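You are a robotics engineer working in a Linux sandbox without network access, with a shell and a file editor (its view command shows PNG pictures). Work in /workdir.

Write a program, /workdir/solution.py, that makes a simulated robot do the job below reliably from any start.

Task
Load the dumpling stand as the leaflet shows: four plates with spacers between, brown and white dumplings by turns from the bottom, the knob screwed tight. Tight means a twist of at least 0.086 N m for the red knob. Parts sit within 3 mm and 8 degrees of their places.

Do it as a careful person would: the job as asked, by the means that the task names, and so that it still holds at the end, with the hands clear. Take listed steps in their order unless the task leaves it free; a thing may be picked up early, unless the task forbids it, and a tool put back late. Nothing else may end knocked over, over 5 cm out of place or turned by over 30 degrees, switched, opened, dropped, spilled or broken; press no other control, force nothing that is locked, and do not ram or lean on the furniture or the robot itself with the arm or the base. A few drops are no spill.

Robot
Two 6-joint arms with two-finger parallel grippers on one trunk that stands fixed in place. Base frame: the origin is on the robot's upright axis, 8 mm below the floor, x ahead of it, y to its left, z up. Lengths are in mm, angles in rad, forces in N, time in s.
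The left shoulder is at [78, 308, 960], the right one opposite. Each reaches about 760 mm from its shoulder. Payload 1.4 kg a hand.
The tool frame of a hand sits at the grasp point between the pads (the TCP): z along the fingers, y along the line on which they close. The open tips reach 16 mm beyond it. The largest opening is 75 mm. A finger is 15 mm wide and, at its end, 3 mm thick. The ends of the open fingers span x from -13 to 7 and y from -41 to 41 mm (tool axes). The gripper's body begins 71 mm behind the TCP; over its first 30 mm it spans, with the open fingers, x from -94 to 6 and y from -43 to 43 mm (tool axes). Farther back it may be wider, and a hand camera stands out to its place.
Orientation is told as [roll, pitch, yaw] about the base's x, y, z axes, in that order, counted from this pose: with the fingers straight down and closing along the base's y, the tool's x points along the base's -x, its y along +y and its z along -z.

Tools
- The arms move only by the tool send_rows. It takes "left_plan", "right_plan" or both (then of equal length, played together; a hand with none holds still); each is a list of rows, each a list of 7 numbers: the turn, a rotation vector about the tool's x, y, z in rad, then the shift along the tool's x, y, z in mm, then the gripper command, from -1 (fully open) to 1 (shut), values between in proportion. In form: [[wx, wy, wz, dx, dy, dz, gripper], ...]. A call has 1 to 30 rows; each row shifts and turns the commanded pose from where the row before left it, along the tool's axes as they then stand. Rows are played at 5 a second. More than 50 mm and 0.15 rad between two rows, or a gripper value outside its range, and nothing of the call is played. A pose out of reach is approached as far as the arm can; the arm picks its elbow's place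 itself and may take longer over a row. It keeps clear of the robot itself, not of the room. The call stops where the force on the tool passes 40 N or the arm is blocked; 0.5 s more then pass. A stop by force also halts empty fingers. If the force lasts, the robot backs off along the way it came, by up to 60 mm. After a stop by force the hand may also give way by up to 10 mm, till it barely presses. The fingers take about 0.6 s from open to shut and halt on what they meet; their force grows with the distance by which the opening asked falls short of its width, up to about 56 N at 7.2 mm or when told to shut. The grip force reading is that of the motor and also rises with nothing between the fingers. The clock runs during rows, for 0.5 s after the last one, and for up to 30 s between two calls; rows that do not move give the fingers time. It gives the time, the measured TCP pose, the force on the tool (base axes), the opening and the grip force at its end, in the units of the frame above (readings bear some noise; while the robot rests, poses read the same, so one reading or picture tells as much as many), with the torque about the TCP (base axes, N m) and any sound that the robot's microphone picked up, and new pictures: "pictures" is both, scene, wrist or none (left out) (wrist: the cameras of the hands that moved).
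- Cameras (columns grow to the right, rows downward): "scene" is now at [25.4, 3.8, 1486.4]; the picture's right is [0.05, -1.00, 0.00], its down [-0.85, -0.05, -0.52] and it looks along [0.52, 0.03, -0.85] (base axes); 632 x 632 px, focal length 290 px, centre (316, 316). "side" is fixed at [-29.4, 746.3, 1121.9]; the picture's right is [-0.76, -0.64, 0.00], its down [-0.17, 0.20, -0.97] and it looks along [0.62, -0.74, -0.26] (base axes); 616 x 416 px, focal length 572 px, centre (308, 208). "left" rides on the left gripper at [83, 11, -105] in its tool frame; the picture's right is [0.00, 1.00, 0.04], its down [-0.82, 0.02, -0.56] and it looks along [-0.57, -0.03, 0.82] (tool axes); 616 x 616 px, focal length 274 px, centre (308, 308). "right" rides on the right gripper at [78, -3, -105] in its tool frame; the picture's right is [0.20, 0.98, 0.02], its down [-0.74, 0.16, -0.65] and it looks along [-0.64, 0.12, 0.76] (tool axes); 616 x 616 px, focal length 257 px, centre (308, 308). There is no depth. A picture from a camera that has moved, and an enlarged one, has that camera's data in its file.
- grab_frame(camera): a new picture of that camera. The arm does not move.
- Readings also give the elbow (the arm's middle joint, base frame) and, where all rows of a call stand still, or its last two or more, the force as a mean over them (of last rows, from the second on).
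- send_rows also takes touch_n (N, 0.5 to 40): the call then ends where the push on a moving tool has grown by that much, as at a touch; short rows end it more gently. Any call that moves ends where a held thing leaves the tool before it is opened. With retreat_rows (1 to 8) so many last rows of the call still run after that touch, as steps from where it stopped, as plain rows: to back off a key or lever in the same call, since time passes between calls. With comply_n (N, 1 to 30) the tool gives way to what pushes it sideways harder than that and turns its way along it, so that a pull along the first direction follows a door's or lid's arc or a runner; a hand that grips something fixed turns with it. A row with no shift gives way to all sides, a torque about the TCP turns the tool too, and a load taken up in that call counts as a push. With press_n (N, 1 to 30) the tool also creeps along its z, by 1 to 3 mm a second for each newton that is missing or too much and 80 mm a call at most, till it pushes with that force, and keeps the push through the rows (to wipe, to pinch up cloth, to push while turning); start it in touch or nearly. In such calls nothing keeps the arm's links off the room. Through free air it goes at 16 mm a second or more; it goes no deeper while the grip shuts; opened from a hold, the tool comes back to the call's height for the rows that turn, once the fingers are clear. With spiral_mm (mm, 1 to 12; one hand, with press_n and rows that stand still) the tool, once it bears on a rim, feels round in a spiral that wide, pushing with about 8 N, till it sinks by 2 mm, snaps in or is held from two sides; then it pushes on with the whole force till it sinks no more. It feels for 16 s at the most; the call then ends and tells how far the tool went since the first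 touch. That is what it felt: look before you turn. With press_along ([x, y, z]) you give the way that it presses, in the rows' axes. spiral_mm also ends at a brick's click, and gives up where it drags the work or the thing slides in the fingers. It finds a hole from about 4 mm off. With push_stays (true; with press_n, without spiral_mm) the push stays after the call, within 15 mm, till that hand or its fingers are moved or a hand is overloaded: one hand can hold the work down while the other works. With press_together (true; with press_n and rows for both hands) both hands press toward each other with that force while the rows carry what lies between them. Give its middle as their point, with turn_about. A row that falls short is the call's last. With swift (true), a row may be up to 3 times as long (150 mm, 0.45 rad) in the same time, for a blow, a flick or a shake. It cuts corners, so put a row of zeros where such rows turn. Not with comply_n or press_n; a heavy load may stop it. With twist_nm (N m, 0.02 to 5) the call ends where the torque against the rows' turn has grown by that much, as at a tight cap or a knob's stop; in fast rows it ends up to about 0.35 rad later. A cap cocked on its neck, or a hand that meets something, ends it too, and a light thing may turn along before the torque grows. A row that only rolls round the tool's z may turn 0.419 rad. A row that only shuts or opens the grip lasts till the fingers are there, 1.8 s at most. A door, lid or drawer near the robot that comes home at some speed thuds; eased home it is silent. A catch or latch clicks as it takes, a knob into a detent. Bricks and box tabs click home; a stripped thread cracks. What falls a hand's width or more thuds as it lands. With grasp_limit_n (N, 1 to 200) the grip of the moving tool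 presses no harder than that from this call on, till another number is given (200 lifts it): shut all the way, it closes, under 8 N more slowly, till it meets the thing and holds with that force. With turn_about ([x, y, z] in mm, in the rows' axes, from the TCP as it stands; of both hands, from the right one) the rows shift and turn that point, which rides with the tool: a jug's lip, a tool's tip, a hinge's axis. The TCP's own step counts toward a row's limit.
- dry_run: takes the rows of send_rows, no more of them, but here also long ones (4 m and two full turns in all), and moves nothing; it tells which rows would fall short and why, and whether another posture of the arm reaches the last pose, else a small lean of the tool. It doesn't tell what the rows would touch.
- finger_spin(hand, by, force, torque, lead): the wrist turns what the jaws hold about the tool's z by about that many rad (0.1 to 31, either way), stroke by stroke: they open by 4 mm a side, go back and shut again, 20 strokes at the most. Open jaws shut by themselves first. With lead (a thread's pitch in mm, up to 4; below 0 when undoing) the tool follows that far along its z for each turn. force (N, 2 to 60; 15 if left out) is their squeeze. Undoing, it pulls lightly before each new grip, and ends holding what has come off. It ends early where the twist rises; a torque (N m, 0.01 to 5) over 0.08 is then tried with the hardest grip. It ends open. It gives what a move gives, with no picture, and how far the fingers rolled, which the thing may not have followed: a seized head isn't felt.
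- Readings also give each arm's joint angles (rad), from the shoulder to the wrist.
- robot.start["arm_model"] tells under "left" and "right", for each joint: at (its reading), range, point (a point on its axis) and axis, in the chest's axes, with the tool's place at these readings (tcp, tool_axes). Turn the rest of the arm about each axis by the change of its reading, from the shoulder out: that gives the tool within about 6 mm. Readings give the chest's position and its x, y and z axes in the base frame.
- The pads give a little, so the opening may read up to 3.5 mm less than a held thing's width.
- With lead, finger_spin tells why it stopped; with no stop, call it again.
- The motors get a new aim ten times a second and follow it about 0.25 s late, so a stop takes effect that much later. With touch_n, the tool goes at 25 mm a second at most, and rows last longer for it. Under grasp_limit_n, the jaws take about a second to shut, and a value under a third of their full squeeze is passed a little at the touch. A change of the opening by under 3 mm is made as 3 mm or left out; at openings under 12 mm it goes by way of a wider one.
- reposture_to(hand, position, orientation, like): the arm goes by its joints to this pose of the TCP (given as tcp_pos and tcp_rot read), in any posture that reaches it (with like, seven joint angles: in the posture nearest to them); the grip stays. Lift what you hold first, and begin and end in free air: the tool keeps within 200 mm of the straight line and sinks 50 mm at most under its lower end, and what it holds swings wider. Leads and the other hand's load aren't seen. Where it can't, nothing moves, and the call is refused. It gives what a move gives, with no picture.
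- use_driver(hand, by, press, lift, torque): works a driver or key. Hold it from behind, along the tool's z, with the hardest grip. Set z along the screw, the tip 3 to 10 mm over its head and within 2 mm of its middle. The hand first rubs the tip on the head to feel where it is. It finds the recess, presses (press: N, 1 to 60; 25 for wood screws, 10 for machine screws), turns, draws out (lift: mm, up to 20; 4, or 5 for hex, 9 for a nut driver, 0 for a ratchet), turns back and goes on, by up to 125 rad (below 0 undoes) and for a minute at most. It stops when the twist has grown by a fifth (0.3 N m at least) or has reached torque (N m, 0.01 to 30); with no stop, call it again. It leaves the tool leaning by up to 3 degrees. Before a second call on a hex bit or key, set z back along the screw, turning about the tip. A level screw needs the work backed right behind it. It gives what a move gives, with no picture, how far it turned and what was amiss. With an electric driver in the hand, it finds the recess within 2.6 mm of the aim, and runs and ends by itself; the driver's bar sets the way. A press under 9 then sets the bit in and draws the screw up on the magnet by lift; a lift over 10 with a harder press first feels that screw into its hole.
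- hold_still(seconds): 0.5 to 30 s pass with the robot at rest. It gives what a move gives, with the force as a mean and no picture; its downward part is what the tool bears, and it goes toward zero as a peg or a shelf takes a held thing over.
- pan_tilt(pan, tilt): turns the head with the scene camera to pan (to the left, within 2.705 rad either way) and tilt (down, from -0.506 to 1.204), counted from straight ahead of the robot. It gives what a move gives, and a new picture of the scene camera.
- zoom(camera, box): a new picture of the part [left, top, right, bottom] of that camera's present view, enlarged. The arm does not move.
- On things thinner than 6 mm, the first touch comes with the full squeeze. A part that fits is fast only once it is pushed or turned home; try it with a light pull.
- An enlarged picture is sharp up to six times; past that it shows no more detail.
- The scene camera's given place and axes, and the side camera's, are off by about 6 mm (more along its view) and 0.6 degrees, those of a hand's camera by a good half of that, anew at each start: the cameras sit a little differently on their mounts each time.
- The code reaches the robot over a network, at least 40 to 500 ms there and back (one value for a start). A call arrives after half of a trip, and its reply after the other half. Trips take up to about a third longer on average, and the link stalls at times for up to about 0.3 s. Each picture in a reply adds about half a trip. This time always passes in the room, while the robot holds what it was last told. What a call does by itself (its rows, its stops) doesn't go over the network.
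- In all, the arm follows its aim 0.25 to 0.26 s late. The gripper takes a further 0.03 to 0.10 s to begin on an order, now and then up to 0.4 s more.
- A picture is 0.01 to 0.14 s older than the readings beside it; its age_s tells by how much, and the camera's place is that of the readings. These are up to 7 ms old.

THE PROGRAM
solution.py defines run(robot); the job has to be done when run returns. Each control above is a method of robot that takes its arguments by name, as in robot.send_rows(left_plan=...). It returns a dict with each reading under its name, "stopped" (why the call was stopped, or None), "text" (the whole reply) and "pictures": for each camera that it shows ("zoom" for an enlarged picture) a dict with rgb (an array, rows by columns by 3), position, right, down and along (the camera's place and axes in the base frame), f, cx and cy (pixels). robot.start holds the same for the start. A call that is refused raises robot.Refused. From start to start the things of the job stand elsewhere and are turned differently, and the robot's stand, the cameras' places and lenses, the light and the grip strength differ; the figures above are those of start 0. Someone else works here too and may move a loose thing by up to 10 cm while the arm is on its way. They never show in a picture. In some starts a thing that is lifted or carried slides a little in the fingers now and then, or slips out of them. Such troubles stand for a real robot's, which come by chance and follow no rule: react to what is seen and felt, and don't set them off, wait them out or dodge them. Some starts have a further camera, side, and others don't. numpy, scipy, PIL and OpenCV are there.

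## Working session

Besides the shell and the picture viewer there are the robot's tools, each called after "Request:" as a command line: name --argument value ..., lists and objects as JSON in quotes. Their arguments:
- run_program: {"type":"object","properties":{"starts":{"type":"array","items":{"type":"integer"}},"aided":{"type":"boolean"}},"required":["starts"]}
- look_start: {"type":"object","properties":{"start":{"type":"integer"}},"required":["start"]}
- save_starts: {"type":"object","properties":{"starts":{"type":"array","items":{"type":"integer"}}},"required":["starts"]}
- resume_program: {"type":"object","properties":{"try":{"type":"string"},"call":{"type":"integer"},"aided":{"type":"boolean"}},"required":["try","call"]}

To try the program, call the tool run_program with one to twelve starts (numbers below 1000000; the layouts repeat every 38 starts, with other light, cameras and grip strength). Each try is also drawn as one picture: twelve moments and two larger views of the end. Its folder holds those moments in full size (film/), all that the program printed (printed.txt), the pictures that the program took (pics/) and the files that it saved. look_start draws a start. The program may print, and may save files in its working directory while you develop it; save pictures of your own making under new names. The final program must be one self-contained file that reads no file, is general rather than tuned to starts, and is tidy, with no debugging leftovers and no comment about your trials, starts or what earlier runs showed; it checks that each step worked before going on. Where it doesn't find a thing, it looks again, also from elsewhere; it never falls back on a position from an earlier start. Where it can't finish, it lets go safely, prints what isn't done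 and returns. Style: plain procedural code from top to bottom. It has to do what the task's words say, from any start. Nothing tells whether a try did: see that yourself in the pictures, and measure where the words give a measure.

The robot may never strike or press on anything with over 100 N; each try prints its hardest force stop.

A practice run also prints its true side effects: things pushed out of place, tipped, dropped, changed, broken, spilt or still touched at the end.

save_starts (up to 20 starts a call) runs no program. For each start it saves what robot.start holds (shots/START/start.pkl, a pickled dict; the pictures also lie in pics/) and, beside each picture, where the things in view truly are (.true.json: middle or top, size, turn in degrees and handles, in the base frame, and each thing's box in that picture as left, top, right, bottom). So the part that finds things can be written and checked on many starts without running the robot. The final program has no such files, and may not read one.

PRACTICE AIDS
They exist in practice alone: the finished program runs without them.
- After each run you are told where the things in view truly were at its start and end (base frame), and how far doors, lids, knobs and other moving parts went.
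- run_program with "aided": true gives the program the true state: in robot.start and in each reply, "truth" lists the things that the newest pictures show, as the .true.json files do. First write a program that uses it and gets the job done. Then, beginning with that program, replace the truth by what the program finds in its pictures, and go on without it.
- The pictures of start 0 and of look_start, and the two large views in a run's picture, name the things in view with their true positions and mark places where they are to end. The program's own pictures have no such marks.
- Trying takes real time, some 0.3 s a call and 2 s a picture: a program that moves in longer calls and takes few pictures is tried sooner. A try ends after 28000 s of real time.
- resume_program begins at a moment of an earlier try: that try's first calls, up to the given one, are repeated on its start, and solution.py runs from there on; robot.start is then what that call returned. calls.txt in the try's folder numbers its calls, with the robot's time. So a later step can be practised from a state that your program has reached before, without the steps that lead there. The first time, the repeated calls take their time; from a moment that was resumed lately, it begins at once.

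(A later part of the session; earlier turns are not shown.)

View /workdir/runs/011_start16/film.png

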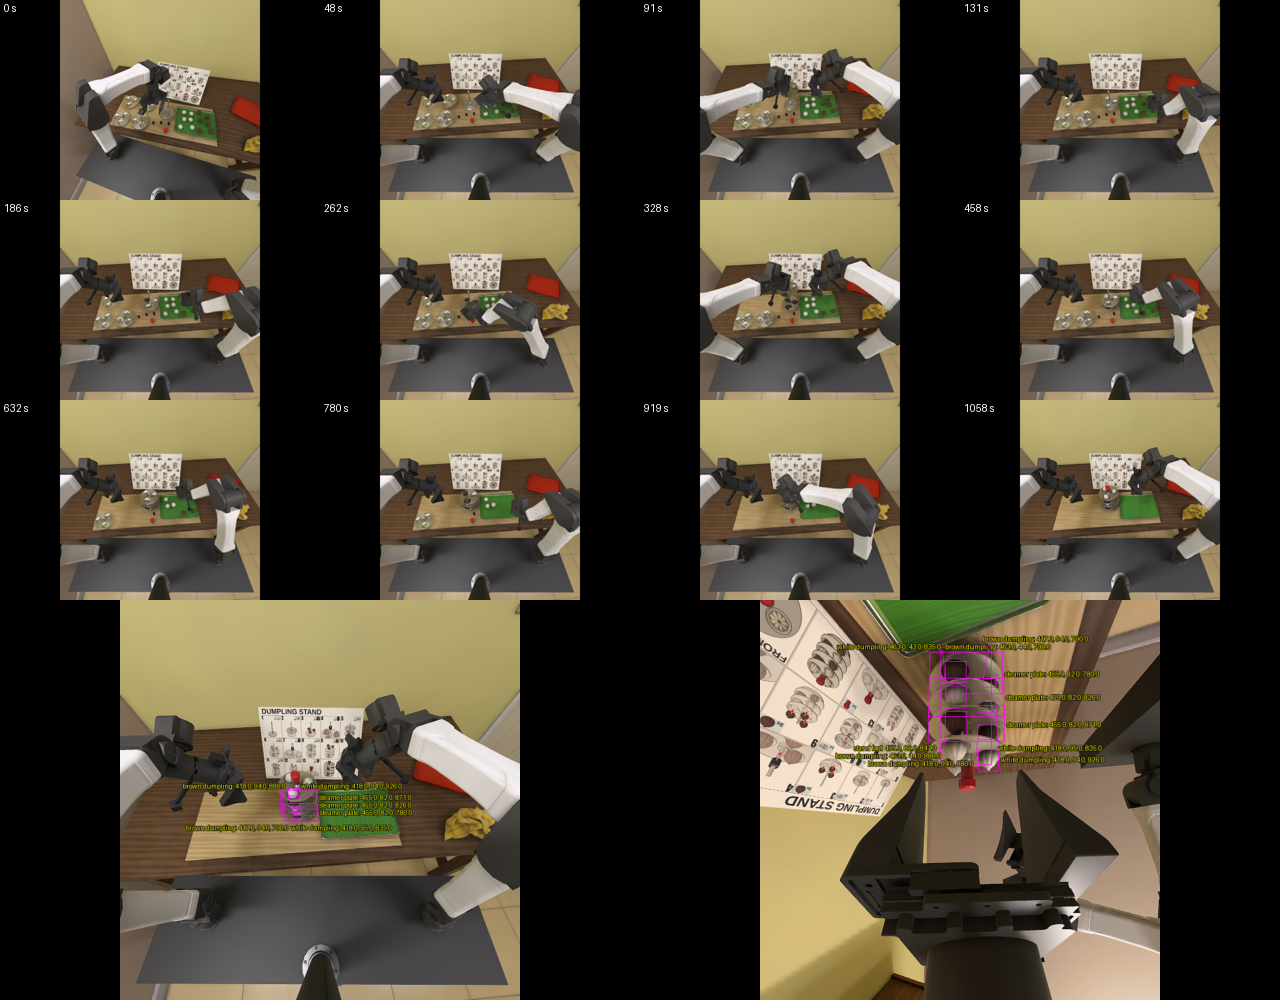

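```bash
cd /workdir && wc -l src/* && cat src/1_geometry.py src/2_model.py
```

```text
  213 src/1_geometry.py
  172 src/2_model.py
  330 src/3_vision.py
  202 src/4_motion.py
  527 src/5_task.py
   59 src/9_dev.py
 1503 total
"""Loads the dumpling stand: plate, three dumplings and spacer, tier by tier, then screws the knob on.

Cameras, arms and parts are nodes of one model with a common covariance. Every picture refines it by
fitting the parts' outlines, which also calibrates the arms. Lengths are in mm, angles in rad.
"""
import itertools

import cv2
import numpy as np
from scipy.spatial import ConvexHull, cKDTree
from scipy.spatial.transform import Rotation

DEG = np.pi / 180
SIDE = {'left': 1, 'right': -1}
OTHER = {'left': 'right', 'right': 'left'}
RNG = np.random.default_rng(0)
norm = np.linalg.norm
inv = np.linalg.inv


# ---------------------------------------------------------------- poses and kinematics

JOINT_AXES = (2, 1, 1, 1, 2, 0)
LINKS = ((20, 0, 0), (0, 0, 264), (245, 0, 60), (74, 0, 0), (0, 0, 0), (166.3, 0, -44))
JOINT_LIMITS = np.array([1.7, 1.5, 3.05, 1.536, 1.536, 2.06])
GEAR_PLAY = .0035
DOWN = np.diag([-1., 1, -1, 1])


def motion(v):
    """The pose given by a shift and a rotation vector."""
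    T = np.eye(4)
    T[:3, :3] = cv2.Rodrigues(np.array(v[3:6], float))[0]
    T[:3, 3] = v[:3]
    return T


def vector(T):
    return np.r_[T[:3, 3], cv2.Rodrigues(T[:3, :3].copy())[0].ravel()]


def shift(x, y, z):
    return np.array([[1, 0, 0, x], [0, 1, 0, y], [0, 0, 1, z], [0, 0, 0, 1.]])


def turn(axis, angle):
    T = np.eye(4)
    i, j = (axis + 1) % 3, (axis + 2) % 3
    T[i, i] = T[j, j] = np.cos(angle)
    T[j, i] = np.sin(angle)
    T[i, j] = -T[j, i]
    return T


def apply(T, points):
    return np.asarray(points) @ T[:3, :3].T + T[:3, 3]


def adjoint(T):
    x, y, z = T[:3, 3]
    A = np.zeros((6, 6))
    A[:3, :3] = A[3:, 3:] = T[:3, :3]
    A[:3, 3:] = np.array([[0, -z, y], [z, 0, -x], [-y, x, 0]]) @ T[:3, :3]
    return A


def wrap(angle, period=2 * np.pi):
    return (angle + period / 2) % period - period / 2


def bearing(v):
    return np.arctan2(v[1], v[0])


def lean_of(T):
    return np.arccos(np.clip(T[2, 2], -1, 1))


def raised(T, height):
    return shift(0, 0, height) @ T


def attitude(heading, tilt):
    """A hand whose fingers close level and are tilted from straight down toward the heading."""
    return turn(2, heading) @ turn(1, -tilt) @ DOWN


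def between(A, B, step, angle=0.12):
    """Poses along the straight way from A to B, without A."""
    v = vector(inv(A) @ B)
    n = int(max(norm(v[:3]) / step, norm(v[3:]) / angle)) + 1
    return [A @ motion(v * k / n) for k in range(1, n + 1)]


def arm_base(side):
    return shift(60, 300 * SIDE[side], 960)


def chain(q):
    """The frames of the six joints and of the tool, in the arm's base."""
    T = np.eye(4)
    frames = []
    for axis, angle, link in zip(JOINT_AXES, q - [0, 0, np.pi / 2, 0, 0, 0], LINKS):
        frames.append(T @ turn(axis, angle))
        T = frames[-1] @ shift(*link)
    return frames + [T @ turn(1, np.pi / 2)]


def jacobian(frames):
    back = inv(frames[6])
    return np.array([adjoint(back @ F)[:, 3 + axis] for F, axis in zip(frames, JOINT_AXES)]).T


def solve(T):
    """The joint angles for a tool pose in the arm's base, and how far the arm is from full stretch."""
    wrist = apply(T, [-44, 0, -166.3])
    swing = bearing(wrist)
    R = turn(2, -swing) @ T
    yaw = np.arcsin(np.clip(R[1, 2], -1, 1))
    pitch = np.arctan2(-R[0, 2], -R[2, 2]) + np.pi / 2
    rest = turn(2, -yaw) @ turn(1, -pitch) @ R
    roll = np.arctan2(rest[2, 1], rest[1, 1])
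    out, up = norm(wrist[:2]) - 20 - 74 * np.cos(pitch), wrist[2] + 74 * np.sin(pitch)
    upper, fore, span = 264, np.hypot(245, 60), np.hypot(out, up)
    bend = np.arccos(np.clip((span ** 2 - upper ** 2 - fore ** 2) / (2 * upper * fore), -1, 1))
    shoulder = np.arctan2(out, up) - np.arctan2(fore * np.sin(bend), upper + fore * np.cos(bend))
    elbow = bend + np.arctan2(60, 245)
    nod = pitch + np.pi / 2 - shoulder - elbow
    return np.array([swing, shoulder, elbow, nod, yaw, roll]), (upper + fore - span) / 120


def gravity_torques(frames):
    torques = np.zeros(6)
    origins = np.array([F[:3, 3] for F in frames[:6]])
    axes = np.array([F[:3, axis] for F, axis in zip(frames, JOINT_AXES)])
    for joint, mass, centre in ((1, 1.3, (0, 0, 132)), (2, .95, (122, 0, 30)), (3, .83, (70, 0, 30)),
                                (5, .6, (81, 0, 0))):
        lever = apply(frames[joint], centre) - origins
        torques[:joint + 1] += (9.81e-3 * mass * (lever[:, 0] * axes[:, 1] - lever[:, 1] * axes[:, 0]))[:joint + 1]
    return torques


# ---------------------------------------------------------------- shapes at full size

ROD_TOP, COLLAR_TOP, WELL_RING, WELL_FLOOR, TRAY_FLOOR, TRAY_RIM = 195, 15.6, 40, 2.8, 4, 14
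HEIGHT = {'stand': ROD_TOP, 'plate': 24, 'spacer': 22, 'knob': 42.2, 'dumpling': 36.6}
RADIUS = {'stand': 56.5, 'plate': 69, 'spacer': 9, 'knob': 15.5, 'dumpling': 18}
MIDDLE = {'stand': 6, 'plate': 11, 'spacer': 11, 'knob': 23, 'dumpling': 14}
ROUGHNESS = {'stand': .15, 'plate': .2, 'spacer': .15, 'knob': .45, 'dumpling': .55}
WELLS = [turn(2, k * 120 * DEG) @ shift(WELL_RING, 0, 0) for k in range(3)]

# Turned profiles as (radius, height, mark). A ring marked 1 shows as a silhouette, 2 as a ridge, 3 as a groove.
BUN = [(0, 0, 0), (13, 0, 1), (16.1, 3.1, 1), (17.8, 8.3, 1), (18, 14.5, 1), (15.5, 20.7, 1), (10.5, 27, 1),
       (4.4, 32.1, 1), (1.4, 36.6, 1), (0, 36.6, 0)]
PROFILES = {
    'stand': [((0, 0, 0), [(0, 0, 0), (56.5, 0, 1), (56.5, 6.3, 2), (13, 8.5, 3), (11.1, 15.6, 2), (4, 15.6, 0),
                           (4, 191, 1), (2, 195, 1), (0, 195, 0)])],
    'plate': [((0, 0, 0), [(0, 10, 0), (69, 10, 0), (69, 11, 2), (9, 11, 0), (9, 23.7, 2), (4.6, 24, 2),
                           (4.6, 23.9, 0)])]
    + [(well[:3, 3], [(26, 11, 0), (24, 11, 2), (15, WELL_FLOOR, 3), (0, WELL_FLOOR, 0)]) for well in WELLS],
    'spacer': [((0, 0, 0), [(0, 0, 0), (9, .3, 1), (9, 21.7, 2), (4.6, 22, 2), (4.6, 21.9, 0)])],
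    'knob': [((0, 0, 0), [(0, 0, 0), (11, 0, 1), (11, 23, 0), (15.5, 26, 1), (15.5, 38.7, 1), (12.2, 42.2, 1),
                          (0, 42.2, 0)])],
    'dumpling': [((0, 0, 0), BUN)],
}


def rings(profile):
    """Points on circles round the z axis."""
    return np.array([(r * np.cos(a), r * np.sin(a), z) for r, z, *_ in profile
                     for a in np.linspace(0, 2 * np.pi, int(8 + r / 2), endpoint=False)])


def solid(points):
    """A convex body: its corners, its face planes and a ball round it."""
    points = np.array(points, float)
    hull = ConvexHull(points)
    centre = (points.min(0) + points.max(0)) / 2
    return {'corners': points[hull.vertices], 'planes': np.unique(hull.equations.round(3), axis=0),
            'centre': centre, 'reach': norm(points - centre, axis=1).max()}


def box(xs, ys, zs):
    return solid(list(itertools.product(xs, ys, zs)))


def cylinder(r, low, high):
    return solid(rings([(r, low), (r, high)]))


SOLIDS = {
    'stand': [cylinder(56.5, 0, 6.3), cylinder(11.5, 0, COLLAR_TOP), cylinder(4, 0, 193)],
    'plate': [cylinder(69, 9.5, 11), cylinder(9, 0, 24)]
    + [solid(apply(well, rings([(16, 2), (24, 10)]))) for well in WELLS],
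    'spacer': [cylinder(9, 0, 22)],
    'knob': [cylinder(11, 0, 26), solid(rings([(11, 23), (15.5, 26), (15.5, 38.7), (12.2, 42.2)]))],
    'dumpling': [solid(rings([(13, 0), (18, 7), (17.5, 17), (1, 36.6)]))],
}
SKINS = {
    'stand': rings([(56.5, 6.3), (35, 7), (12, COLLAR_TOP)] + [(4, z) for z in range(27, ROD_TOP + 1, 8)]),
    'plate': np.vstack([rings([(69, 11), (9, 18), (9, 24)])] + [apply(well, rings([(24, 11)])) for well in WELLS]),
    'spacer': rings([(9, 8), (9, 15), (9, 22)]),
    'knob': rings([(11, 0), (11, 12), (15.5, 26), (15.5, 38.7), (12, 42.2)]),
    'dumpling': rings(BUN[1:-1]),
}

# The hand in the tool frame. A finger is given as (x, z, thickness).
FINGER = [(7, 16, 3), (-5, 16, 3), (7, -10, 8), (7, -30, 16), (7, -50, 27), (7, -71, 27), (-45, -28, 16),
          (-94, -71, 27)]
HAND = [box((-94, 6), (-45, 45), (-71, -90)), box((-75, -13), (-31, 31), (-90, -200)),
        box((-20, 80), (-12, 12), (-110, -130))]
WRIST = box((-30, 104), (-36, 36), (-30, 75))
FOREARM = box((0, 245), (-36, 36), (25, 95))


# ---------------------------------------------------------------- the model of arms, cameras and parts

UNKNOWNS = 215
MODEL = {'used': 1, 'scale': .96, 'cov': np.zeros((UNKNOWNS, UNKNOWNS))}
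NODES, PARTS, LOADED, ARMS, CAMERAS = [], [], [], {}, {}

# An arm's unknowns: joint offsets, sag under gravity, gear play, and a rest that changes with the posture.
ARM_MEAN = np.r_[np.zeros(6), .0008, .0005, .007, .007, GEAR_PLAY, 0, np.zeros(6)]
ARM_REST = np.array([.002, .001, .001, .002, .003, .003])
ARM_SIGMA = np.r_[.012, .012, .006, .01, .05, .05, .001, .001, .004, .004, .0015, .003, ARM_REST]


def new_node(size=6, **fields):
    node = dict(fields, at=slice(MODEL['used'], MODEL['used'] + size))
    MODEL['used'] += size
    NODES.append(node)
    return node


def loosen(node, sigma):
    MODEL['cov'][node['at'], node['at']] += np.diag(np.square(sigma))


def attach(node, parent, pose, sigma):
    """Puts a node on a parent, with an uncertainty of its own."""
    node.update(on=parent, pose=pose)
    MODEL['cov'][node['at']] = 0
    MODEL['cov'][:, node['at']] = 0
    loosen(node, sigma)
    return node


def error_basis(arm, q):
    torques = gravity_torques(chain(q))
    one = np.eye(6)
    return np.c_[one, np.diag(torques)[:, 1:5], one[0] * arm['play'], one[4] * np.tanh(torques[4] / .05), one]


def where(node):
    """A node's true pose in the base frame."""
    return np.eye(4) if node is None else where(node['on']) @ node['pose']


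def sensitivity(node):
    """How a node moves, in its own axes, with each unknown."""
    if node is None:
        return np.zeros((6, UNKNOWNS))
    J = adjoint(inv(node['pose'])) @ sensitivity(node['on'])
    J[:, node['at']] = jacobian(node['frames']) @ node['basis'] if 'errors' in node else np.eye(6)
    return J


def pose_arm(arm):
    arm['frames'] = chain(arm['q'] + arm['basis'] @ arm['errors'])
    arm['pose'] = arm['frames'][6]


def absorb(G, prior, information, step):
    """Takes in a fit: G maps the unknowns to its variables, which moved by step from their prior."""
    gain = MODEL['cov'] @ G.T
    change = gain @ np.linalg.solve(prior, step)
    cov = MODEL['cov'] - gain @ np.linalg.solve(np.eye(len(G)) + information @ prior, information) @ gain.T
    MODEL['cov'] = (cov + cov.T) / 2
    MODEL['scale'] += change[0]
    for node in NODES:
        if 'errors' in node:
            node['errors'] += change[node['at']]
            pose_arm(node)
        else:
            node['pose'] = node['pose'] @ motion(change[node['at']])


def read_tool(reply, side):
    T = shift(*reply[side + '_tcp_pos'])
    T[:3, :3] = Rotation.from_euler('xyz', reply[side + '_tcp_rot']).as_matrix()
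    return T @ DOWN


def read_camera(picture):
    T = shift(*picture['position'])
    T[:3, :3] = Rotation.from_matrix(np.c_[picture['right'], picture['down'], picture['along']]).as_matrix()
    return T


def read_joints(reply, side):
    """The joint angles, sharpened by the finer reading of the tool's place."""
    j, s = reply[side + '_joint angles'], SIDE[side]
    q = np.array([-s * j[0], j[1], j[3], j[4], s * (j[5] - np.pi / 2), -s * j[6]])
    frames = chain(q)
    weight = np.repeat([.01, 1], 3)
    J = weight[:, None] * jacobian(frames)
    miss = weight * vector(inv(arm_base(side) @ frames[6]) @ read_tool(reply, side))
    return q + np.linalg.solve(np.eye(6) + J.T @ J, J.T @ miss)


def take_readings(reply):
    for side, arm in ARMS.items():
        q = read_joints(reply, side)
        play = np.clip(arm['play'] - (q[0] - arm['q'][0]) / GEAR_PLAY, -1, 1)
        keep = np.exp(-norm(q - arm['q']) / .8 - np.eye(6)[0] * abs(play - arm['play']) / 15)
        rest = slice(arm['at'].stop - 6, arm['at'].stop)
        MODEL['cov'][rest] *= keep[:, None]
        MODEL['cov'][:, rest] *= keep
        MODEL['cov'][rest, rest] += np.diag((1 - keep ** 2) * ARM_REST ** 2)
        arm['errors'][-6:] *= keep
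        arm.update(q=q, play=play, gap=reply[side + '_finger_gap'])
        arm['basis'] = error_basis(arm, q)
        pose_arm(arm)
    return reply


def build_model(reply):
    MODEL['cov'][0, 0] = .04 ** 2
    MODEL['board'] = attach(new_node(), None, shift(0, 0, 746), [0, 0, 15, 0, 0, 0])
    for side in SIDE:
        base = attach(new_node(), None, arm_base(side), [6, 6, 6, .012, .015, 0])
        q = read_joints(reply, side)
        arm = new_node(len(ARM_MEAN), side=side, errors=ARM_MEAN.copy(), q=q, play=0, grip=-1,
                       aim=read_tool(reply, side), sag=np.zeros(6), friction=FRICTION)
        ARMS[side] = attach(arm, base, np.eye(4), ARM_SIGMA)
        mount = inv(read_tool(reply, side)) @ read_camera(reply['pictures'][side])
        CAMERAS[side] = attach(new_node(), arm, mount, np.repeat([2.5, .004], 3))
    CAMERAS['scene'] = attach(new_node(), None, read_camera(reply['pictures']['scene']), np.zeros(6))
    for kind, colour, count in (('plate', 'steel', 4), ('stand', 'steel', 1), ('dumpling', 'brown', 6),
                                ('dumpling', 'white', 6), ('knob', 'red', 1), ('spacer', 'black', 3)):
        for _ in range(count):
            PARTS.append(new_node(kind=kind, colour=colour, state='missing', on=None, pose=np.eye(4), doubts=0))
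    MODEL.update(stand=parts(kind='stand')[0], views=reply['pictures'], tray=np.zeros((0, 3)), troubles=0)
    take_readings(reply)


def parts(**wanted):
    return [part for part in PARTS if all(part[key] == value for key, value in wanted.items())]


def known_parts():
    return [part for part in PARTS if part['state'] != 'missing']


def sized(T):
    """A part's pose, made to take points of the full-size shape."""
    return T @ np.diag([MODEL['scale']] * 3 + [1])


def middle(part):
    return apply(sized(where(part)), [0, 0, MIDDLE[part['kind']]])


def on_rod(height):
    return apply(sized(where(MODEL['stand'])), [0, 0, height])


def tiers():
    return [part for part in LOADED if part['kind'] == 'plate']


def top_tier():
    return tiers()[-1:] + [part for part in LOADED if part['on'] is tiers()[-1]]


def held(side):
    return parts(state='held', side=side)


def arm_solids(side, gap):
    """The bodies of an arm, each with the number of the frame that carries it."""
    fingers = [solid([(x, sign * (gap / 2 + y), z) for x, z, thick in FINGER for y in (0, thick)])
               for sign in (1, -1)]
    camera = solid(apply(CAMERAS[side]['pose'], list(itertools.product((-12, 12), (-12, 12), (-26, -1)))))
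    return [(6, body) for body in fingers + HAND + [camera]] + [(3, WRIST), (2, FOREARM)]
```

```bash
cd /workdir && cat src/3_vision.py
```

```text
# ---------------------------------------------------------------- seeing

def outline(kind, eye, step):
    """Points and tangents of the edges that a full-size part shows to an eye given in its frame."""
    points, tangents = [], []
    for centre, profile in PROFILES[kind]:
        e = eye - centre
        away, facing = norm(e[:2]), bearing(e)
        slopes = np.diff(np.array(profile)[:, :2], axis=0)
        for i, (r, z, mark) in enumerate(profile[:-1]):
            if mark and (mark < 3 or e[2] > .3 * away):
                a = np.linspace(0, 2 * np.pi, int(np.clip(2 * np.pi * r / step, 16, 120)), endpoint=False)
                below, above = (dz * (away * np.cos(a) - r) > dr * (e[2] - z) for dr, dz in slopes[i - 1:i + 1])
                shows = (below ^ above, below | above, below & above)[mark - 1]
                if mark == 3 and slopes[i - 1, 1] < 0:
                    t = slopes[i - 1, 1] / (z - e[2])
                    shows &= abs((1 - t) * r * np.exp(1j * a) + t * away) < profile[i - 1][0] - 1
                a = facing + a[shows]
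                points.append(centre + np.c_[r * np.cos(a), r * np.sin(a), z + 0 * a])
                tangents.append(np.c_[-np.sin(a), np.cos(a), 0 * a])
            dr, dz = slopes[i]
            if dz > .5 and abs(r + dr * (e[2] - z) / dz) < away:
                n = max(1, int(np.hypot(dr, dz) / step))
                t = (np.arange(n) + .5) / n
                for a in facing + np.array([1, -1]) * np.arccos((r + dr * (e[2] - z) / dz) / away):
                    points.append(centre + np.c_[(r + t * dr) * np.cos(a), (r + t * dr) * np.sin(a), z + t * dz])
                    tangents.append(np.tile([dr * np.cos(a), dr * np.sin(a), dz], (n, 1)) / np.hypot(dr, dz))
    points, tangents = np.vstack(points), np.vstack(tangents)
    own = {'plate': SOLIDS['plate'][1:2], 'knob': SOLIDS['knob'], 'stand': SOLIDS['stand'][1:]}.get(kind, [])
    free = ~hidden(eye, points, [(np.eye(4), body) for body in own], -1)
    return points[free], tangents[free]


def hidden(eye, points, bodies, margin):
    """Which of the points are hidden from the eye by the bodies, each given with its inverse pose."""
    result = np.zeros(len(points), bool)
    for back, body in bodies:
        start = apply(back, eye)
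        rays = apply(back, points) - start
        nearest = np.clip(rays @ (body['centre'] - start) / (rays ** 2).sum(1), 0, 1)
        near = norm(start + nearest[:, None] * rays - body['centre'], axis=1) < body['reach'] + margin
        if near.any():
            rate = rays[near] @ body['planes'][:, :3].T + 1e-9
            t = (margin - body['planes'] @ np.r_[start, 1]) / rate
            result[near] |= np.where(rate < 0, t, 0).max(1) < np.where(rate > 0, t, 1).min(1)
    return result


def project(picture, points):
    return [picture['cx'], picture['cy']] + picture['f'] * points[..., :2] / np.maximum(points[..., 2:], 1)


def sample(image, pixels):
    return cv2.remap(image, np.clip(pixels - .5, -9, 2000).astype(np.float32), None, cv2.INTER_LINEAR)


def normals(picture, T, points, tangents):
    pixels = project(picture, apply(T, points))
    along = project(picture, apply(T, points + .01 * tangents)) - pixels
    return pixels, along[:, ::-1] * [-1, 1] / (norm(along, axis=1, keepdims=True) + 1e-12)


def edge_score(picture, pixels, across, blur):
    """How well each column of pixels lies on edges that run the right way."""
    if blur not in picture:
        gx, gy = (cv2.Sobel(picture['smooth'], cv2.CV_32F, i, 1 - i) / 8 for i in (1, 0))
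        xx, xy, yy = (gx * gx).sum(2), (gx * gy).sum(2), (gy * gy).sum(2)
        picture[blur] = cv2.GaussianBlur(np.dstack([xx - yy, 2 * xy]) / (xx + yy + 40)[..., None], (0, 0), blur)
    way = np.c_[across[:, 0] ** 2 - across[:, 1] ** 2, 2 * across.prod(1)]
    return np.einsum('nkc,nc->k', sample(picture[blur], pixels), way) / len(way)


def nearest_edges(picture, pixels, across, reach):
    """The distance across the outline to the picture's edge at each pixel, and that edge's strength."""
    k = np.arange(-np.ceil(reach) - 1, np.ceil(reach) + 1.01, .5)
    line = pixels[:, None] + k[:, None] * across[:, None]
    along = (across[:, ::-1] * [1, -1])[:, None]
    colours = sum(sample(picture['smooth'], line + side * along) for side in (-1.5, 0, 1.5)) / 3
    g = norm(colours[:, 2:] - colours[:, :-2], axis=2)
    k = k[2:-2]
    peaks = (g[:, 1:-1] >= g[:, :-2]) & (g[:, 1:-1] > g[:, 2:])
    j = (peaks * np.sqrt(g[:, 1:-1]) * np.exp(-.5 * (k / reach) ** 2)).argmax(1)
    before, peak, after = (g[np.arange(len(j)), j + i] for i in range(3))
    return k[j] + .25 * (before - after) / np.minimum(before - 2 * peak + after, -1e-6), peak * peaks.any(1)


def blockers(picture, part):
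    bodies = [(inv(sized(where(other))), body) for other in known_parts() if other is not part
              for body in SOLIDS[other['kind']]]
    return bodies + picture['arms']


def match(picture, part):
    """Fits a part's outline. Gives the share of it that lies on edges, the share in view, and the fit."""
    camera, kind, scale = picture['camera'], part['kind'], MODEL['scale']
    T = inv(where(camera)) @ where(part)
    size = picture['rgb'].shape[1::-1]
    pixel = norm(apply(T, [0, 0, HEIGHT[kind] / 2])) / picture['f']
    squash = np.eye(3)
    if kind == 'dumpling' and part['state'] == 'held':
        squash -= (1 - part['on']['gap'] / 2 / RADIUS[kind] / scale) * np.outer(*[part['pose'][1, :3]] * 2)
    eye = inv(squash) @ inv(T)[:3, 3] / scale
    points, tangents = np.array(outline(kind, eye, np.clip(2 * pixel, 1, 3))) @ squash
    ahead = apply(sized(T), points)
    pixels = project(picture, ahead)
    seen = (pixels > 6).all(1) & (pixels < np.subtract(size, 6)).all(1) & (ahead[:, 2] > 30)
    if seen.sum() > 12:
        seen[seen] = ~hidden(where(camera)[:3, 3], apply(where(camera), ahead[seen]), blockers(picture, part), 1)
    if seen.sum() <= 12 or seen.mean() < .12 or RADIUS[kind] < 5 * pixel:
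        return 0, 0, None
    points, tangents = points[seen], tangents[seen]

    # The variables: the part's pose against the camera, the common scale, and a swelling of this outline alone.
    G = np.vstack([sensitivity(part) - adjoint(inv(T)) @ sensitivity(camera), np.eye(1, UNKNOWNS),
                   np.zeros(UNKNOWNS)])
    noise = np.hypot(ROUGHNESS[kind], .3 * pixel)
    own = np.r_[[.6 * noise] * 3, [.5 * noise / max(RADIUS[kind], HEIGHT[kind])] * 3, 1e-4,
                .003 + .7 * noise / RADIUS[kind]]
    prior = G @ MODEL['cov'] @ G.T + np.diag(own ** 2)
    swell = points - [0, 0, MIDDLE[kind]]
    flow = np.dstack([np.tile(axis, (len(points), 1)) for axis in np.eye(3)]
                     + [np.cross(axis, scale * points) for axis in np.eye(3)] + [points, swell])

    def predict(step):
        moved = T @ motion(step)
        shape = (scale + step[6]) * points + step[7] * swell
        pixels, across = normals(picture, moved, shape, tangents)
        v, dv = apply(moved, shape)[..., None], moved[:3, :3] @ flow
        slope = picture['f'] * (dv[:, :2] - v[:, :2] * dv[:, 2:] / v[:, 2:]) / v[:, 2:]
        return pixels, across, slope, np.einsum('nc,nck->nk', across, slope)

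    step = np.zeros(8)
    pixels, across, slope, A = predict(step)
    spread = np.sqrt(((A @ prior) * A).sum(1).mean())
    root, best, width = np.linalg.cholesky(prior), np.zeros(8), 1.7
    while width * spread > 1.5:
        draws = best + width * np.vstack([np.zeros(8), RNG.normal(size=(500, 8))])
        few = slice(None, None, len(points) // 120 + 1)
        moved = pixels[few, None] + (slope[few] @ root @ (draws - best).T).transpose(0, 2, 1)
        score = edge_score(picture, moved, across[few], 3 if width * spread > 6 else 1.5)
        best = draws[(score - .003 * (draws ** 2).sum(1)).argmax()]
        step, width = root @ best, width / 3
        pixels, across, slope, A = predict(step)
    sigma = noise / pixel
    for reach in np.array([4, 3, 2.5, 2, 1.5]) + 1.5 * sigma:
        offsets, strength = nearest_edges(picture, pixels, across, reach)
        offsets = np.clip(offsets, -2 * reach, 2 * reach)
        target, miss = offsets + A @ step, offsets
        for _ in range(3):
            weight = (strength > 4) / (1 + (3 * miss / reach) ** 2) ** 2 / sigma ** 2
            weight *= min(.5, np.sqrt(3 / len(points)))
            information = A.T @ (A * weight[:, None])
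            step = np.linalg.solve(inv(prior) + information, A.T @ (weight * target))
            miss = target - A @ step
        pixels, across, slope, A = predict(step)
    quality = np.mean((abs(miss) < .5 + 1.2 * sigma) & (strength > 6))
    surprise = step @ np.linalg.solve(prior, step)
    trace('fit', picture, part, pixels, quality, surprise, seen.mean(), spread, step)
    return quality * (surprise < 30), seen.mean(), (G, prior, information, step)


def fit(picture, part):
    """Refines the model by a part's outline, and notes whether the picture bears the part out."""
    quality, share, result = match(picture, part)
    if quality >= .55:
        absorb(*result)
        part.update(seen=True, doubts=0)
    elif quality < .42 and share > .6:
        part['doubts'] += 1
    return quality >= .55


def seek(picture, node, moves, group):
    """Makes that one of the moves of a node with which a group of parts fits the picture best."""
    start, scores = node['pose'], []
    for move in moves:
        node['pose'] = start @ move
        matches = np.array([match(picture, part)[:2] for part in group])
        weights = matches[:, 1] * [RADIUS[part['kind']] for part in group]
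        scores.append(matches[:, 0] @ weights / (weights.sum() + 5))
    node['pose'] = start @ moves[np.argmax(scores)]
    trace('seek', node, scores)


def prepare(name, picture):
    arms = [(inv(where(arm['on']) @ arm['frames'][joint]), body) for side, arm in ARMS.items()
            for joint, body in arm_solids(side, arm['gap'])[:3 if side == name else None]]
    return dict(picture, camera=CAMERAS[name], arms=arms,
                smooth=cv2.GaussianBlur(picture['rgb'].astype(np.float32), (0, 0), .8))


def orient(picture):
    """Finds roughly how a camera on an arm that is not yet calibrated is turned."""
    camera = picture['camera']
    rays, across = [], []
    for part in known_parts():
        T = sized(inv(where(camera)) @ where(part))
        points, tangents = outline(part['kind'], inv(T)[:3, 3], 8)
        rays.append(apply(T, points)[::2])
        across.append(normals(picture, T, points, tangents)[1][::2])
    rays, across = np.vstack(rays), np.vstack(across)
    free = ~hidden(where(camera)[:3, 3], apply(where(camera), rays), picture['arms'], 3)
    best = np.zeros(3)
    for blur, step, n in ((3, .014, 11), (1.5, .005, 3)):
        turns = best + step * np.array(list(itertools.product(range(-n, n + 1), repeat=3)))
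        scores = [edge_score(picture, project(picture, (rays[free] @ Rotation.from_rotvec(some).as_matrix())
                                              .transpose(1, 0, 2)), across[free], blur)
                  for some in np.array_split(turns, 20)]
        best = turns[np.concatenate(scores).argmax()]
    G = sensitivity(camera)[3:]
    absorb(G, G @ MODEL['cov'] @ G.T, np.eye(3) / .015 ** 2, best)


def study(picture):
    """Fits all known parts in a picture, the large and near ones first."""
    G = sensitivity(picture['camera'])[3:]
    if np.trace(G @ MODEL['cov'] @ G.T) > .045 ** 2:
        orient(picture)
    eye = where(picture['camera'])[:3, 3]
    for part in sorted(known_parts(), key=lambda p: norm(where(p)[:3, 3] - eye) / RADIUS[p['kind']]):
        fit(picture, part)
    trace('look', picture)


def colour_mask(picture, colour):
    r, g, b = np.moveaxis(picture['smooth'] + 5, 2, 0)
    light = np.percentile(g, 90)
    return {'red': (r > 2 * g) & (r > 1.8 * b),
            'black': (np.maximum(r, g) < .45 * light) & (r < 1.35 * g) & (g < 1.3 * r),
            'brown': (r > 1.15 * g) & (r < 2.2 * g) & (g < .7 * light),
            'white': (g > .6 * light) & (b > .6 * r) & (g < 1.2 * r),
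            'green': (g > 1.2 * r) & (g > 1.4 * b)}[colour].astype(np.float32)


def on_board(picture, pixels, height):
    """Where the rays through the pixels pass that height over the board, in the board's frame."""
    T = inv(where(MODEL['board'])) @ where(picture['camera'])
    rays = np.c_[(pixels - [picture['cx'], picture['cy']]) / picture['f'], np.ones(len(pixels))] @ T[:3, :3].T
    return T[:3, 3] + rays * (height - T[2, 3]) / rays[:, 2:]


def resting_poses(kind):
    """The ways in which a full-size part can lie, with its middle over the origin."""
    if kind == 'plate':
        return [turn(2, a * DEG) for a in range(0, 120, 8)]
    if kind == 'stand':
        return [np.eye(4)]
    floor, height, tip = {'knob': (0, 14.8, 80), 'spacer': (0, 9, 90), 'dumpling': (TRAY_FLOOR, 20, 125)}[kind]
    return [shift(0, 0, floor)] + [shift(0, 0, height) @ turn(2, a * DEG) @ turn(1, tip * DEG)
                                   @ shift(0, 0, -MIDDLE[kind]) for a in range(0, 360, 20)]


def pose_scores(picture, spots, T, points, tangents, blur):
    view = inv(where(picture['camera'])) @ where(MODEL['board'])
    across = normals(picture, view @ shift(*spots.mean(0)) @ T, points, tangents)[1]
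    rays = apply(view @ T, points)[:, None]
    return np.concatenate([edge_score(picture, project(picture, rays + some @ view[:3, :3].T), across, blur)
                           for some in np.array_split(spots, len(spots) // 4000 + 1)])


def candidates(picture, kind, colour, floor):
    """Places in a picture where such a part may lie on a floor: (score, pose on the board, picture)."""
    eye = (inv(where(MODEL['board'])) @ where(picture['camera']))[:3, 3]
    rows, columns = np.mgrid[:picture['rgb'].shape[0]:2, :picture['rgb'].shape[1]:2]
    spots = on_board(picture, np.c_[columns.ravel(), rows.ravel()] + .5, floor + MIDDLE[kind]) - [0, 0, MIDDLE[kind]]
    sizes = [1]
    if colour == 'steel':
        sizes = [.94, .98, 1.02, 1.06]
        rim = rings([(RADIUS[kind], MIDDLE[kind])])
        likely = np.max([pose_scores(picture, spots, sized(np.eye(4)), size * rim, np.cross([0, 0, .02], rim), 1.5)
                         for size in sizes], axis=0).reshape(rows.shape) > .22
    else:
        mask = colour_mask(picture, colour)
        width = RADIUS[kind] * picture['f'] / np.median(norm(spots - eye, axis=1))
        inner, outer = (cv2.GaussianBlur(mask, (0, 0), k * width)[::2, ::2] for k in (.5, 2))
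        likely = (inner > .6) & (inner - outer > .15)
    centre, extent = (on_rod(0)[:2], 70) if floor else ((500, 0), (330, 750))
    likely &= (abs(spots[:, :2] - centre) < extent).all(1).reshape(rows.shape)
    count, labels = cv2.connectedComponents(cv2.dilate(likely.astype(np.uint8), np.ones((3, 3))))
    found = []
    for label in range(1, count):
        near = spots[labels.ravel() == label]
        tries = []
        for rest, size in itertools.product(resting_poses(kind), sizes):
            points, tangents = outline(kind, apply(inv(rest), eye - near.mean(0)), 2 + RADIUS[kind] / 10)
            scores = pose_scores(picture, near, sized(rest), size * points, tangents, 1.5)
            tries.append((scores.max() - .03 * lean_of(rest), shift(*near[scores.argmax()]) @ rest, picture))
            if len(tries) >= len(sizes) and max(t[0] for t in tries) < .12:
                break
        found.append(max(tries, key=lambda t: t[0]))
    return found


def find_missing(pictures):
    """Looks for the missing parts on the board, and for small ones also on the top plate."""
    for kind, colour in dict.fromkeys((part['kind'], part['colour']) for part in parts(state='missing')):
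        floors = [0] + [plate['pose'][2, 3] + 4 for plate in tiers()[-1:] if kind != 'plate']
        found = [entry for picture in pictures for floor in floors
                 for entry in candidates(picture, kind, colour, floor)]
        for score, pose, picture in sorted(found, key=lambda entry: -entry[0]):
            wanted = parts(kind=kind, colour=colour, state='missing')
            if not wanted or score < .2:
                break
            part = wanted[0]
            rest = [3, 3, 3, .08, .08, .15] if kind == 'dumpling' or 'home' in part else [3, 3, .2, .003, .003, .15]
            attach(part, MODEL['board'], pose, np.abs(adjoint(inv(pose) * [1, 1, 1, 0])) @ rest)
            apart = all(norm(middle(part) - middle(other)) > 1.4 * min(RADIUS[kind], RADIUS[other['kind']], 20)
                        for other in known_parts())
            if apart and fit(picture, part):
                part['state'] = 'loose'
                part.setdefault('home', np.r_[middle(part)[:2], TRAY_FLOOR * (kind == 'dumpling')])
            trace('candidate', part, score, apart)


def find_tray(pictures):
    """Points on the rim of the tray, whose green lining lies round the dumplings."""
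    green = []
    for picture in pictures:
        mask = cv2.morphologyEx(colour_mask(picture, 'green'), cv2.MORPH_OPEN, np.ones((5, 5)))
        green.append(on_board(picture, np.argwhere(mask)[::5, ::-1], 8)[:, :2])
    green = np.vstack(green)
    dumplings = [middle(part)[:2] for part in parts(kind='dumpling', state='loose')]
    green = green[norm(green - np.median(dumplings, axis=0), axis=1) < 260] if dumplings else []
    if len(green) > 500:
        centre, size, angle = cv2.minAreaRect(green.astype(np.float32))
        corners = cv2.boxPoints((centre, np.add(size, 8), angle))
        rim = np.vstack([np.linspace(a, b, 50) for a, b in zip(corners, np.roll(corners, 1, 0))])
        MODEL['tray'] = np.c_[rim, np.full(len(rim), TRAY_RIM)]
```

```bash
cd /workdir && cat src/4_motion.py
```

```text
# ---------------------------------------------------------------- moving

BENCH_EDGE, BENCH_TOP = 210, 897
BENCH = np.array([(BENCH_EDGE, y, BENCH_TOP) for y in range(-600, 601, 15)])
STIFFNESS = np.array([80e3, 80e3, 80e3, 13e3, 10e3, 10e3])
FRICTION = np.array([.003, .011, .011, .009, .005, .005])
JERK = np.array([.0013, .0022, .0025, .0025, .002, .0015])


def joints_for(side, T):
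    """The true joint angles for a true tool pose, and the margin that the motors have to their limits."""
    arm = ARMS[side]
    q, span = solve(inv(where(arm['on'])) @ T)
    motor = q - arm['basis'] @ arm['errors']
    return q, min(span, (JOINT_LIMITS - abs(motor)).min())


def radial(side, point):
    return bearing(point[:2] - arm_base(side)[:2, 3])


def surroundings(side, gap, load=(), ignore=()):
    """What an arm and its load have to keep clear of."""
    other = ARMS[OTHER[side]]
    skip = list(ignore) + held(side) + LOADED * (MODEL['stand']['state'] == 'held')
    points = [BENCH, apply(where(MODEL['board']), MODEL['tray'])]
    points += [apply(sized(where(part)), SKINS[part['kind']]) for part in known_parts()
               if not any(part is one for one in skip)]
    for joint, body in arm_solids(OTHER[side], other['gap']):
        mesh = (2 * body['corners'] + body['corners'][:, None]).reshape(-1, 3) / 3
        points.append(apply(where(other['on']) @ other['frames'][joint], mesh))
    bodies = [(joint, np.eye(4), body) for joint, body in arm_solids(side, gap)]
    bodies += [(6, sized(part['pose']), body) for part in load for body in SOLIDS[part['kind']]]
    return {'side': side, 'points': cKDTree(np.vstack(points)), 'bodies': bodies, 'floor': where(MODEL['board'])[2, 3]}


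def clearance(around, T, enough=30):
    """The free room round the arm at a tool pose; below zero in a collision or out of reach."""
    q, margin = joints_for(around['side'], T)
    if margin < .03:
        return -99
    frames, base, room = chain(q), where(ARMS[around['side']]['on']), enough
    for joint, pose, body in around['bodies']:
        F = base @ frames[joint] @ pose
        corners = apply(F, body['corners'])
        room = min(room, corners[:, 2].min() - around['floor'],
                   np.maximum(corners[:, 0] - BENCH_EDGE, corners[:, 2] - BENCH_TOP).min())
        near = around['points'].query_ball_point(apply(F, body['centre']), body['reach'] + enough)
        if near:
            planes = body['planes'] @ inv(F)
            room = min(room, (around['points'].data[near] @ planes[:, :3].T + planes[:, 3]).max(1).min())
    return room


def route(around, start, goal):
    """A free way between two tool poses: straight if it can be, else over points above and nearer."""
    ends = [(T, clearance(around, T)) for T in (start, goal)]

    def free(A, B, margin):
        path = between(A, B, 10, .05)
        return all(clearance(around, path[i]) >= min([margin] + [max(room, -5) - 1 + .12 * norm((path[i] - T)[:3, 3])
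                                                                 for T, room in ends])
                   for i in RNG.permutation(len(path)))

    ways = ([[start]], [[goal]])
    stops = [start, goal] if free(start, goal, 25) else None
    for attempt in range(300):
        if stops:
            return [T for A, B in zip(stops, stops[1:]) for T in between(A, B, 10, .05)]
        margin, wide = 25 - attempt / 18, min(1, .3 + attempt / 40) * RNG.uniform(.3, 1)
        via = start @ motion(vector(inv(start) @ goal) * np.clip(RNG.uniform(-.3, 1.3), 0, 1))
        via = shift(*wide * RNG.uniform([-150, -120, -20], [15, 120, 260])) @ via
        via = via @ motion(np.r_[0, 0, 0, RNG.normal(0, .25 * wide ** 2, 3)])
        links = [next((way + [via] for way in known[:12] if free(way[-1], via, margin)), None) for known in ways]
        for known, link in zip(ways, links):
            known += [link] if link else []
        stops = links[0] + links[1][-2::-1] if all(links) else None
    raise RuntimeError(f"the {around['side']} arm finds no free way")


def way_out(around, T):
    """A pose above and behind a grip, from which the hand comes and goes most freely."""
    options = [raised(T, up) @ shift(0, 0, -back) for up, back in ((35, 20), (45, 0), (20, 40), (5, 55))]
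    return max(options, key=lambda out: sum(clearance(around, P, 12) for P in between(T, out, 12)))


def send(robot, side, aims, **options):
    """Plays a list of motor aims, one a row."""
    arm = ARMS[side]
    rows = []
    for q in aims:
        for T in between(arm['aim'], arm_base(side) @ chain(q)[6], 48, .145):
            v = vector(inv(arm['aim']) @ T)
            rows.append([float(x) for x in (*v[3:], *v[:3], arm['grip'])])
            arm['aim'] = T
    arm['aim'] = arm_base(side) @ chain(aims[-1])[6]
    for first in range(0, len(rows), 30):
        reply = take_readings(robot.send_rows(**{side + '_plan': rows[first:first + 30]}, **options))
        if reply['stopped']:
            arm['aim'] = read_tool(reply, side)
            raise RuntimeError(f"the {side} arm was stopped: {reply['stopped']}")
    return reply


def drive(robot, side, targets, learn=.3, push=0, **options):
    """Moves through true joint angles, aiming ahead by the joints' friction and by a push downward."""
    arm = ARMS[side]
    offset = arm['basis'] @ arm['errors']
    reached, ways, aims = arm['q'] + offset, np.zeros(6), []
    for target in targets:
        moving = abs(target - reached) > 2e-4
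        ways = np.where(moving, np.sign(target - reached), ways)
        reached = np.where(moving, target, reached)
        motor = reached - offset + np.eye(6)[0] * abs(ways[0]) * (ways[0] + arm['play']) * GEAR_PLAY
        frames = chain(reached)
        torques = -push * frames[6][2, :3] @ jacobian(frames)[:3]
        aims.append(motor + arm['sag'] + ways * arm['friction'] + torques / STIFFNESS)
    reply = send(robot, side, aims + aims[-1:], **options)
    short = (motor - arm['q']) * np.where(ways == 0, 2 * (abs(motor - arm['q']) > .003), 1)
    lesson = learn * np.clip(short, -.01, .01)
    arm['sag'] = np.clip(arm['sag'] + lesson, -.04, .04)
    arm['friction'] = np.clip(arm['friction'] + ways * lesson / 5, .5 * FRICTION, 2 * FRICTION)
    trace('drive', side, len(targets), ways, short, arm['sag'], arm['friction'])
    return reply


def follow(robot, side, path, **options):
    return drive(robot, side, [joints_for(side, T)[0] for T in path], **options)


def glide(robot, side, goal, step=6, **options):
    """A straight, slow move."""
    return follow(robot, side, between(where(ARMS[side]), goal, step, step / 100), **options)


def travel(robot, side, goal):
    """A move through free air that speeds up and slows down gently."""
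    arm = ARMS[side]
    if norm(vector(inv(where(arm)) @ goal) / np.repeat([12, .06], 3)) < 1:
        return
    around = surroundings(side, max(arm['gap'], 37.5 * (1 - arm['grip'])), held(side))
    path = [where(arm)] + route(around, where(arm), goal)
    joints = np.array([joints_for(side, T)[0] for T in path])
    t = np.linspace(0, 1, min(29, len(path) // 2 + 4))[1:]
    at = (3 * t ** 2 - 2 * t ** 3) * (len(path) - 1)
    drive(robot, side, np.array([np.interp(at, range(len(path)), column) for column in joints.T]).T)


def settle(robot, side, goal, across=.7, height=1., tries=10):
    """Nudges the fewest joints that it takes until the tool is that near the goal."""
    arm = ARMS[side]
    weight = np.kron(np.eye(2), goal[:3, :3]) / np.array([across, across, height, .015, .015, .04])[:, None]
    for attempt in range(tries):
        miss = weight @ vector(inv(where(arm)) @ goal)
        if norm(miss) < 1.2 + attempt / 10:
            break
        J = weight @ jacobian(arm['frames'])
        options = []
        for use in itertools.product((0, 1), repeat=6):
            step = np.linalg.lstsq(J * use, miss, rcond=None)[0] * use
            options.append((norm(miss - J @ step) ** 2 + norm(J * JERK * use) ** 2, step))
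        step = min(options[1:], key=lambda option: option[0])[1]
        drive(robot, side, [arm['q'] + arm['basis'] @ arm['errors'] + step], .5)
    trace('settle', side, attempt, (goal - where(arm))[:3, 3])
    return norm((goal - where(arm))[:3, 3])


def dip(robot, side, depth):
    """Lowers the tool by the shoulder alone, which keeps it from straying sideways."""
    arm = ARMS[side]
    step = np.eye(6)[1] * depth / (norm(arm['pose'][:2, 3]) - 20)
    drive(robot, side, [arm['q'] + arm['basis'] @ arm['errors'] + step * k / 5 for k in range(1, 6)], 0)


def set_fingers(robot, side, gap, force=200):
    arm = ARMS[side]
    arm['grip'] = 1 - min(gap, 75) / 37.5
    send(robot, side, [arm['q'] + arm['sag']] * (11 if force < 8 else 4), grasp_limit_n=force)
    return arm['gap']


def snap(robot, name, point=None, width=0):
    """Takes a picture, enlarged to that width round a point if one is given."""
    if point is None:
        return prepare(name, robot.grab_frame(camera=name)['pictures'][name])
    whole = MODEL['views'][name]
    ray = apply(inv(where(CAMERAS[name])), point)
    size = min(whole['rgb'].shape[:2])
    half = np.clip(whole['f'] * width / 2 / max(ray[2], 1), size / 12, size / 2)
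    u, v = np.clip(project(whole, ray), half, size - half)
    reply = robot.zoom(camera=name, box=[int(u - half), int(v - half), int(u + half), int(v + half)])
    return prepare(name, reply['pictures']['zoom'])


def look(robot, names, point=None, width=0):
    """Fits the model to a new picture from each of these cameras, and marks the parts that they show."""
    for part in PARTS:
        part['seen'] = False
    for name in names:
        study(snap(robot, name, point, width))
```

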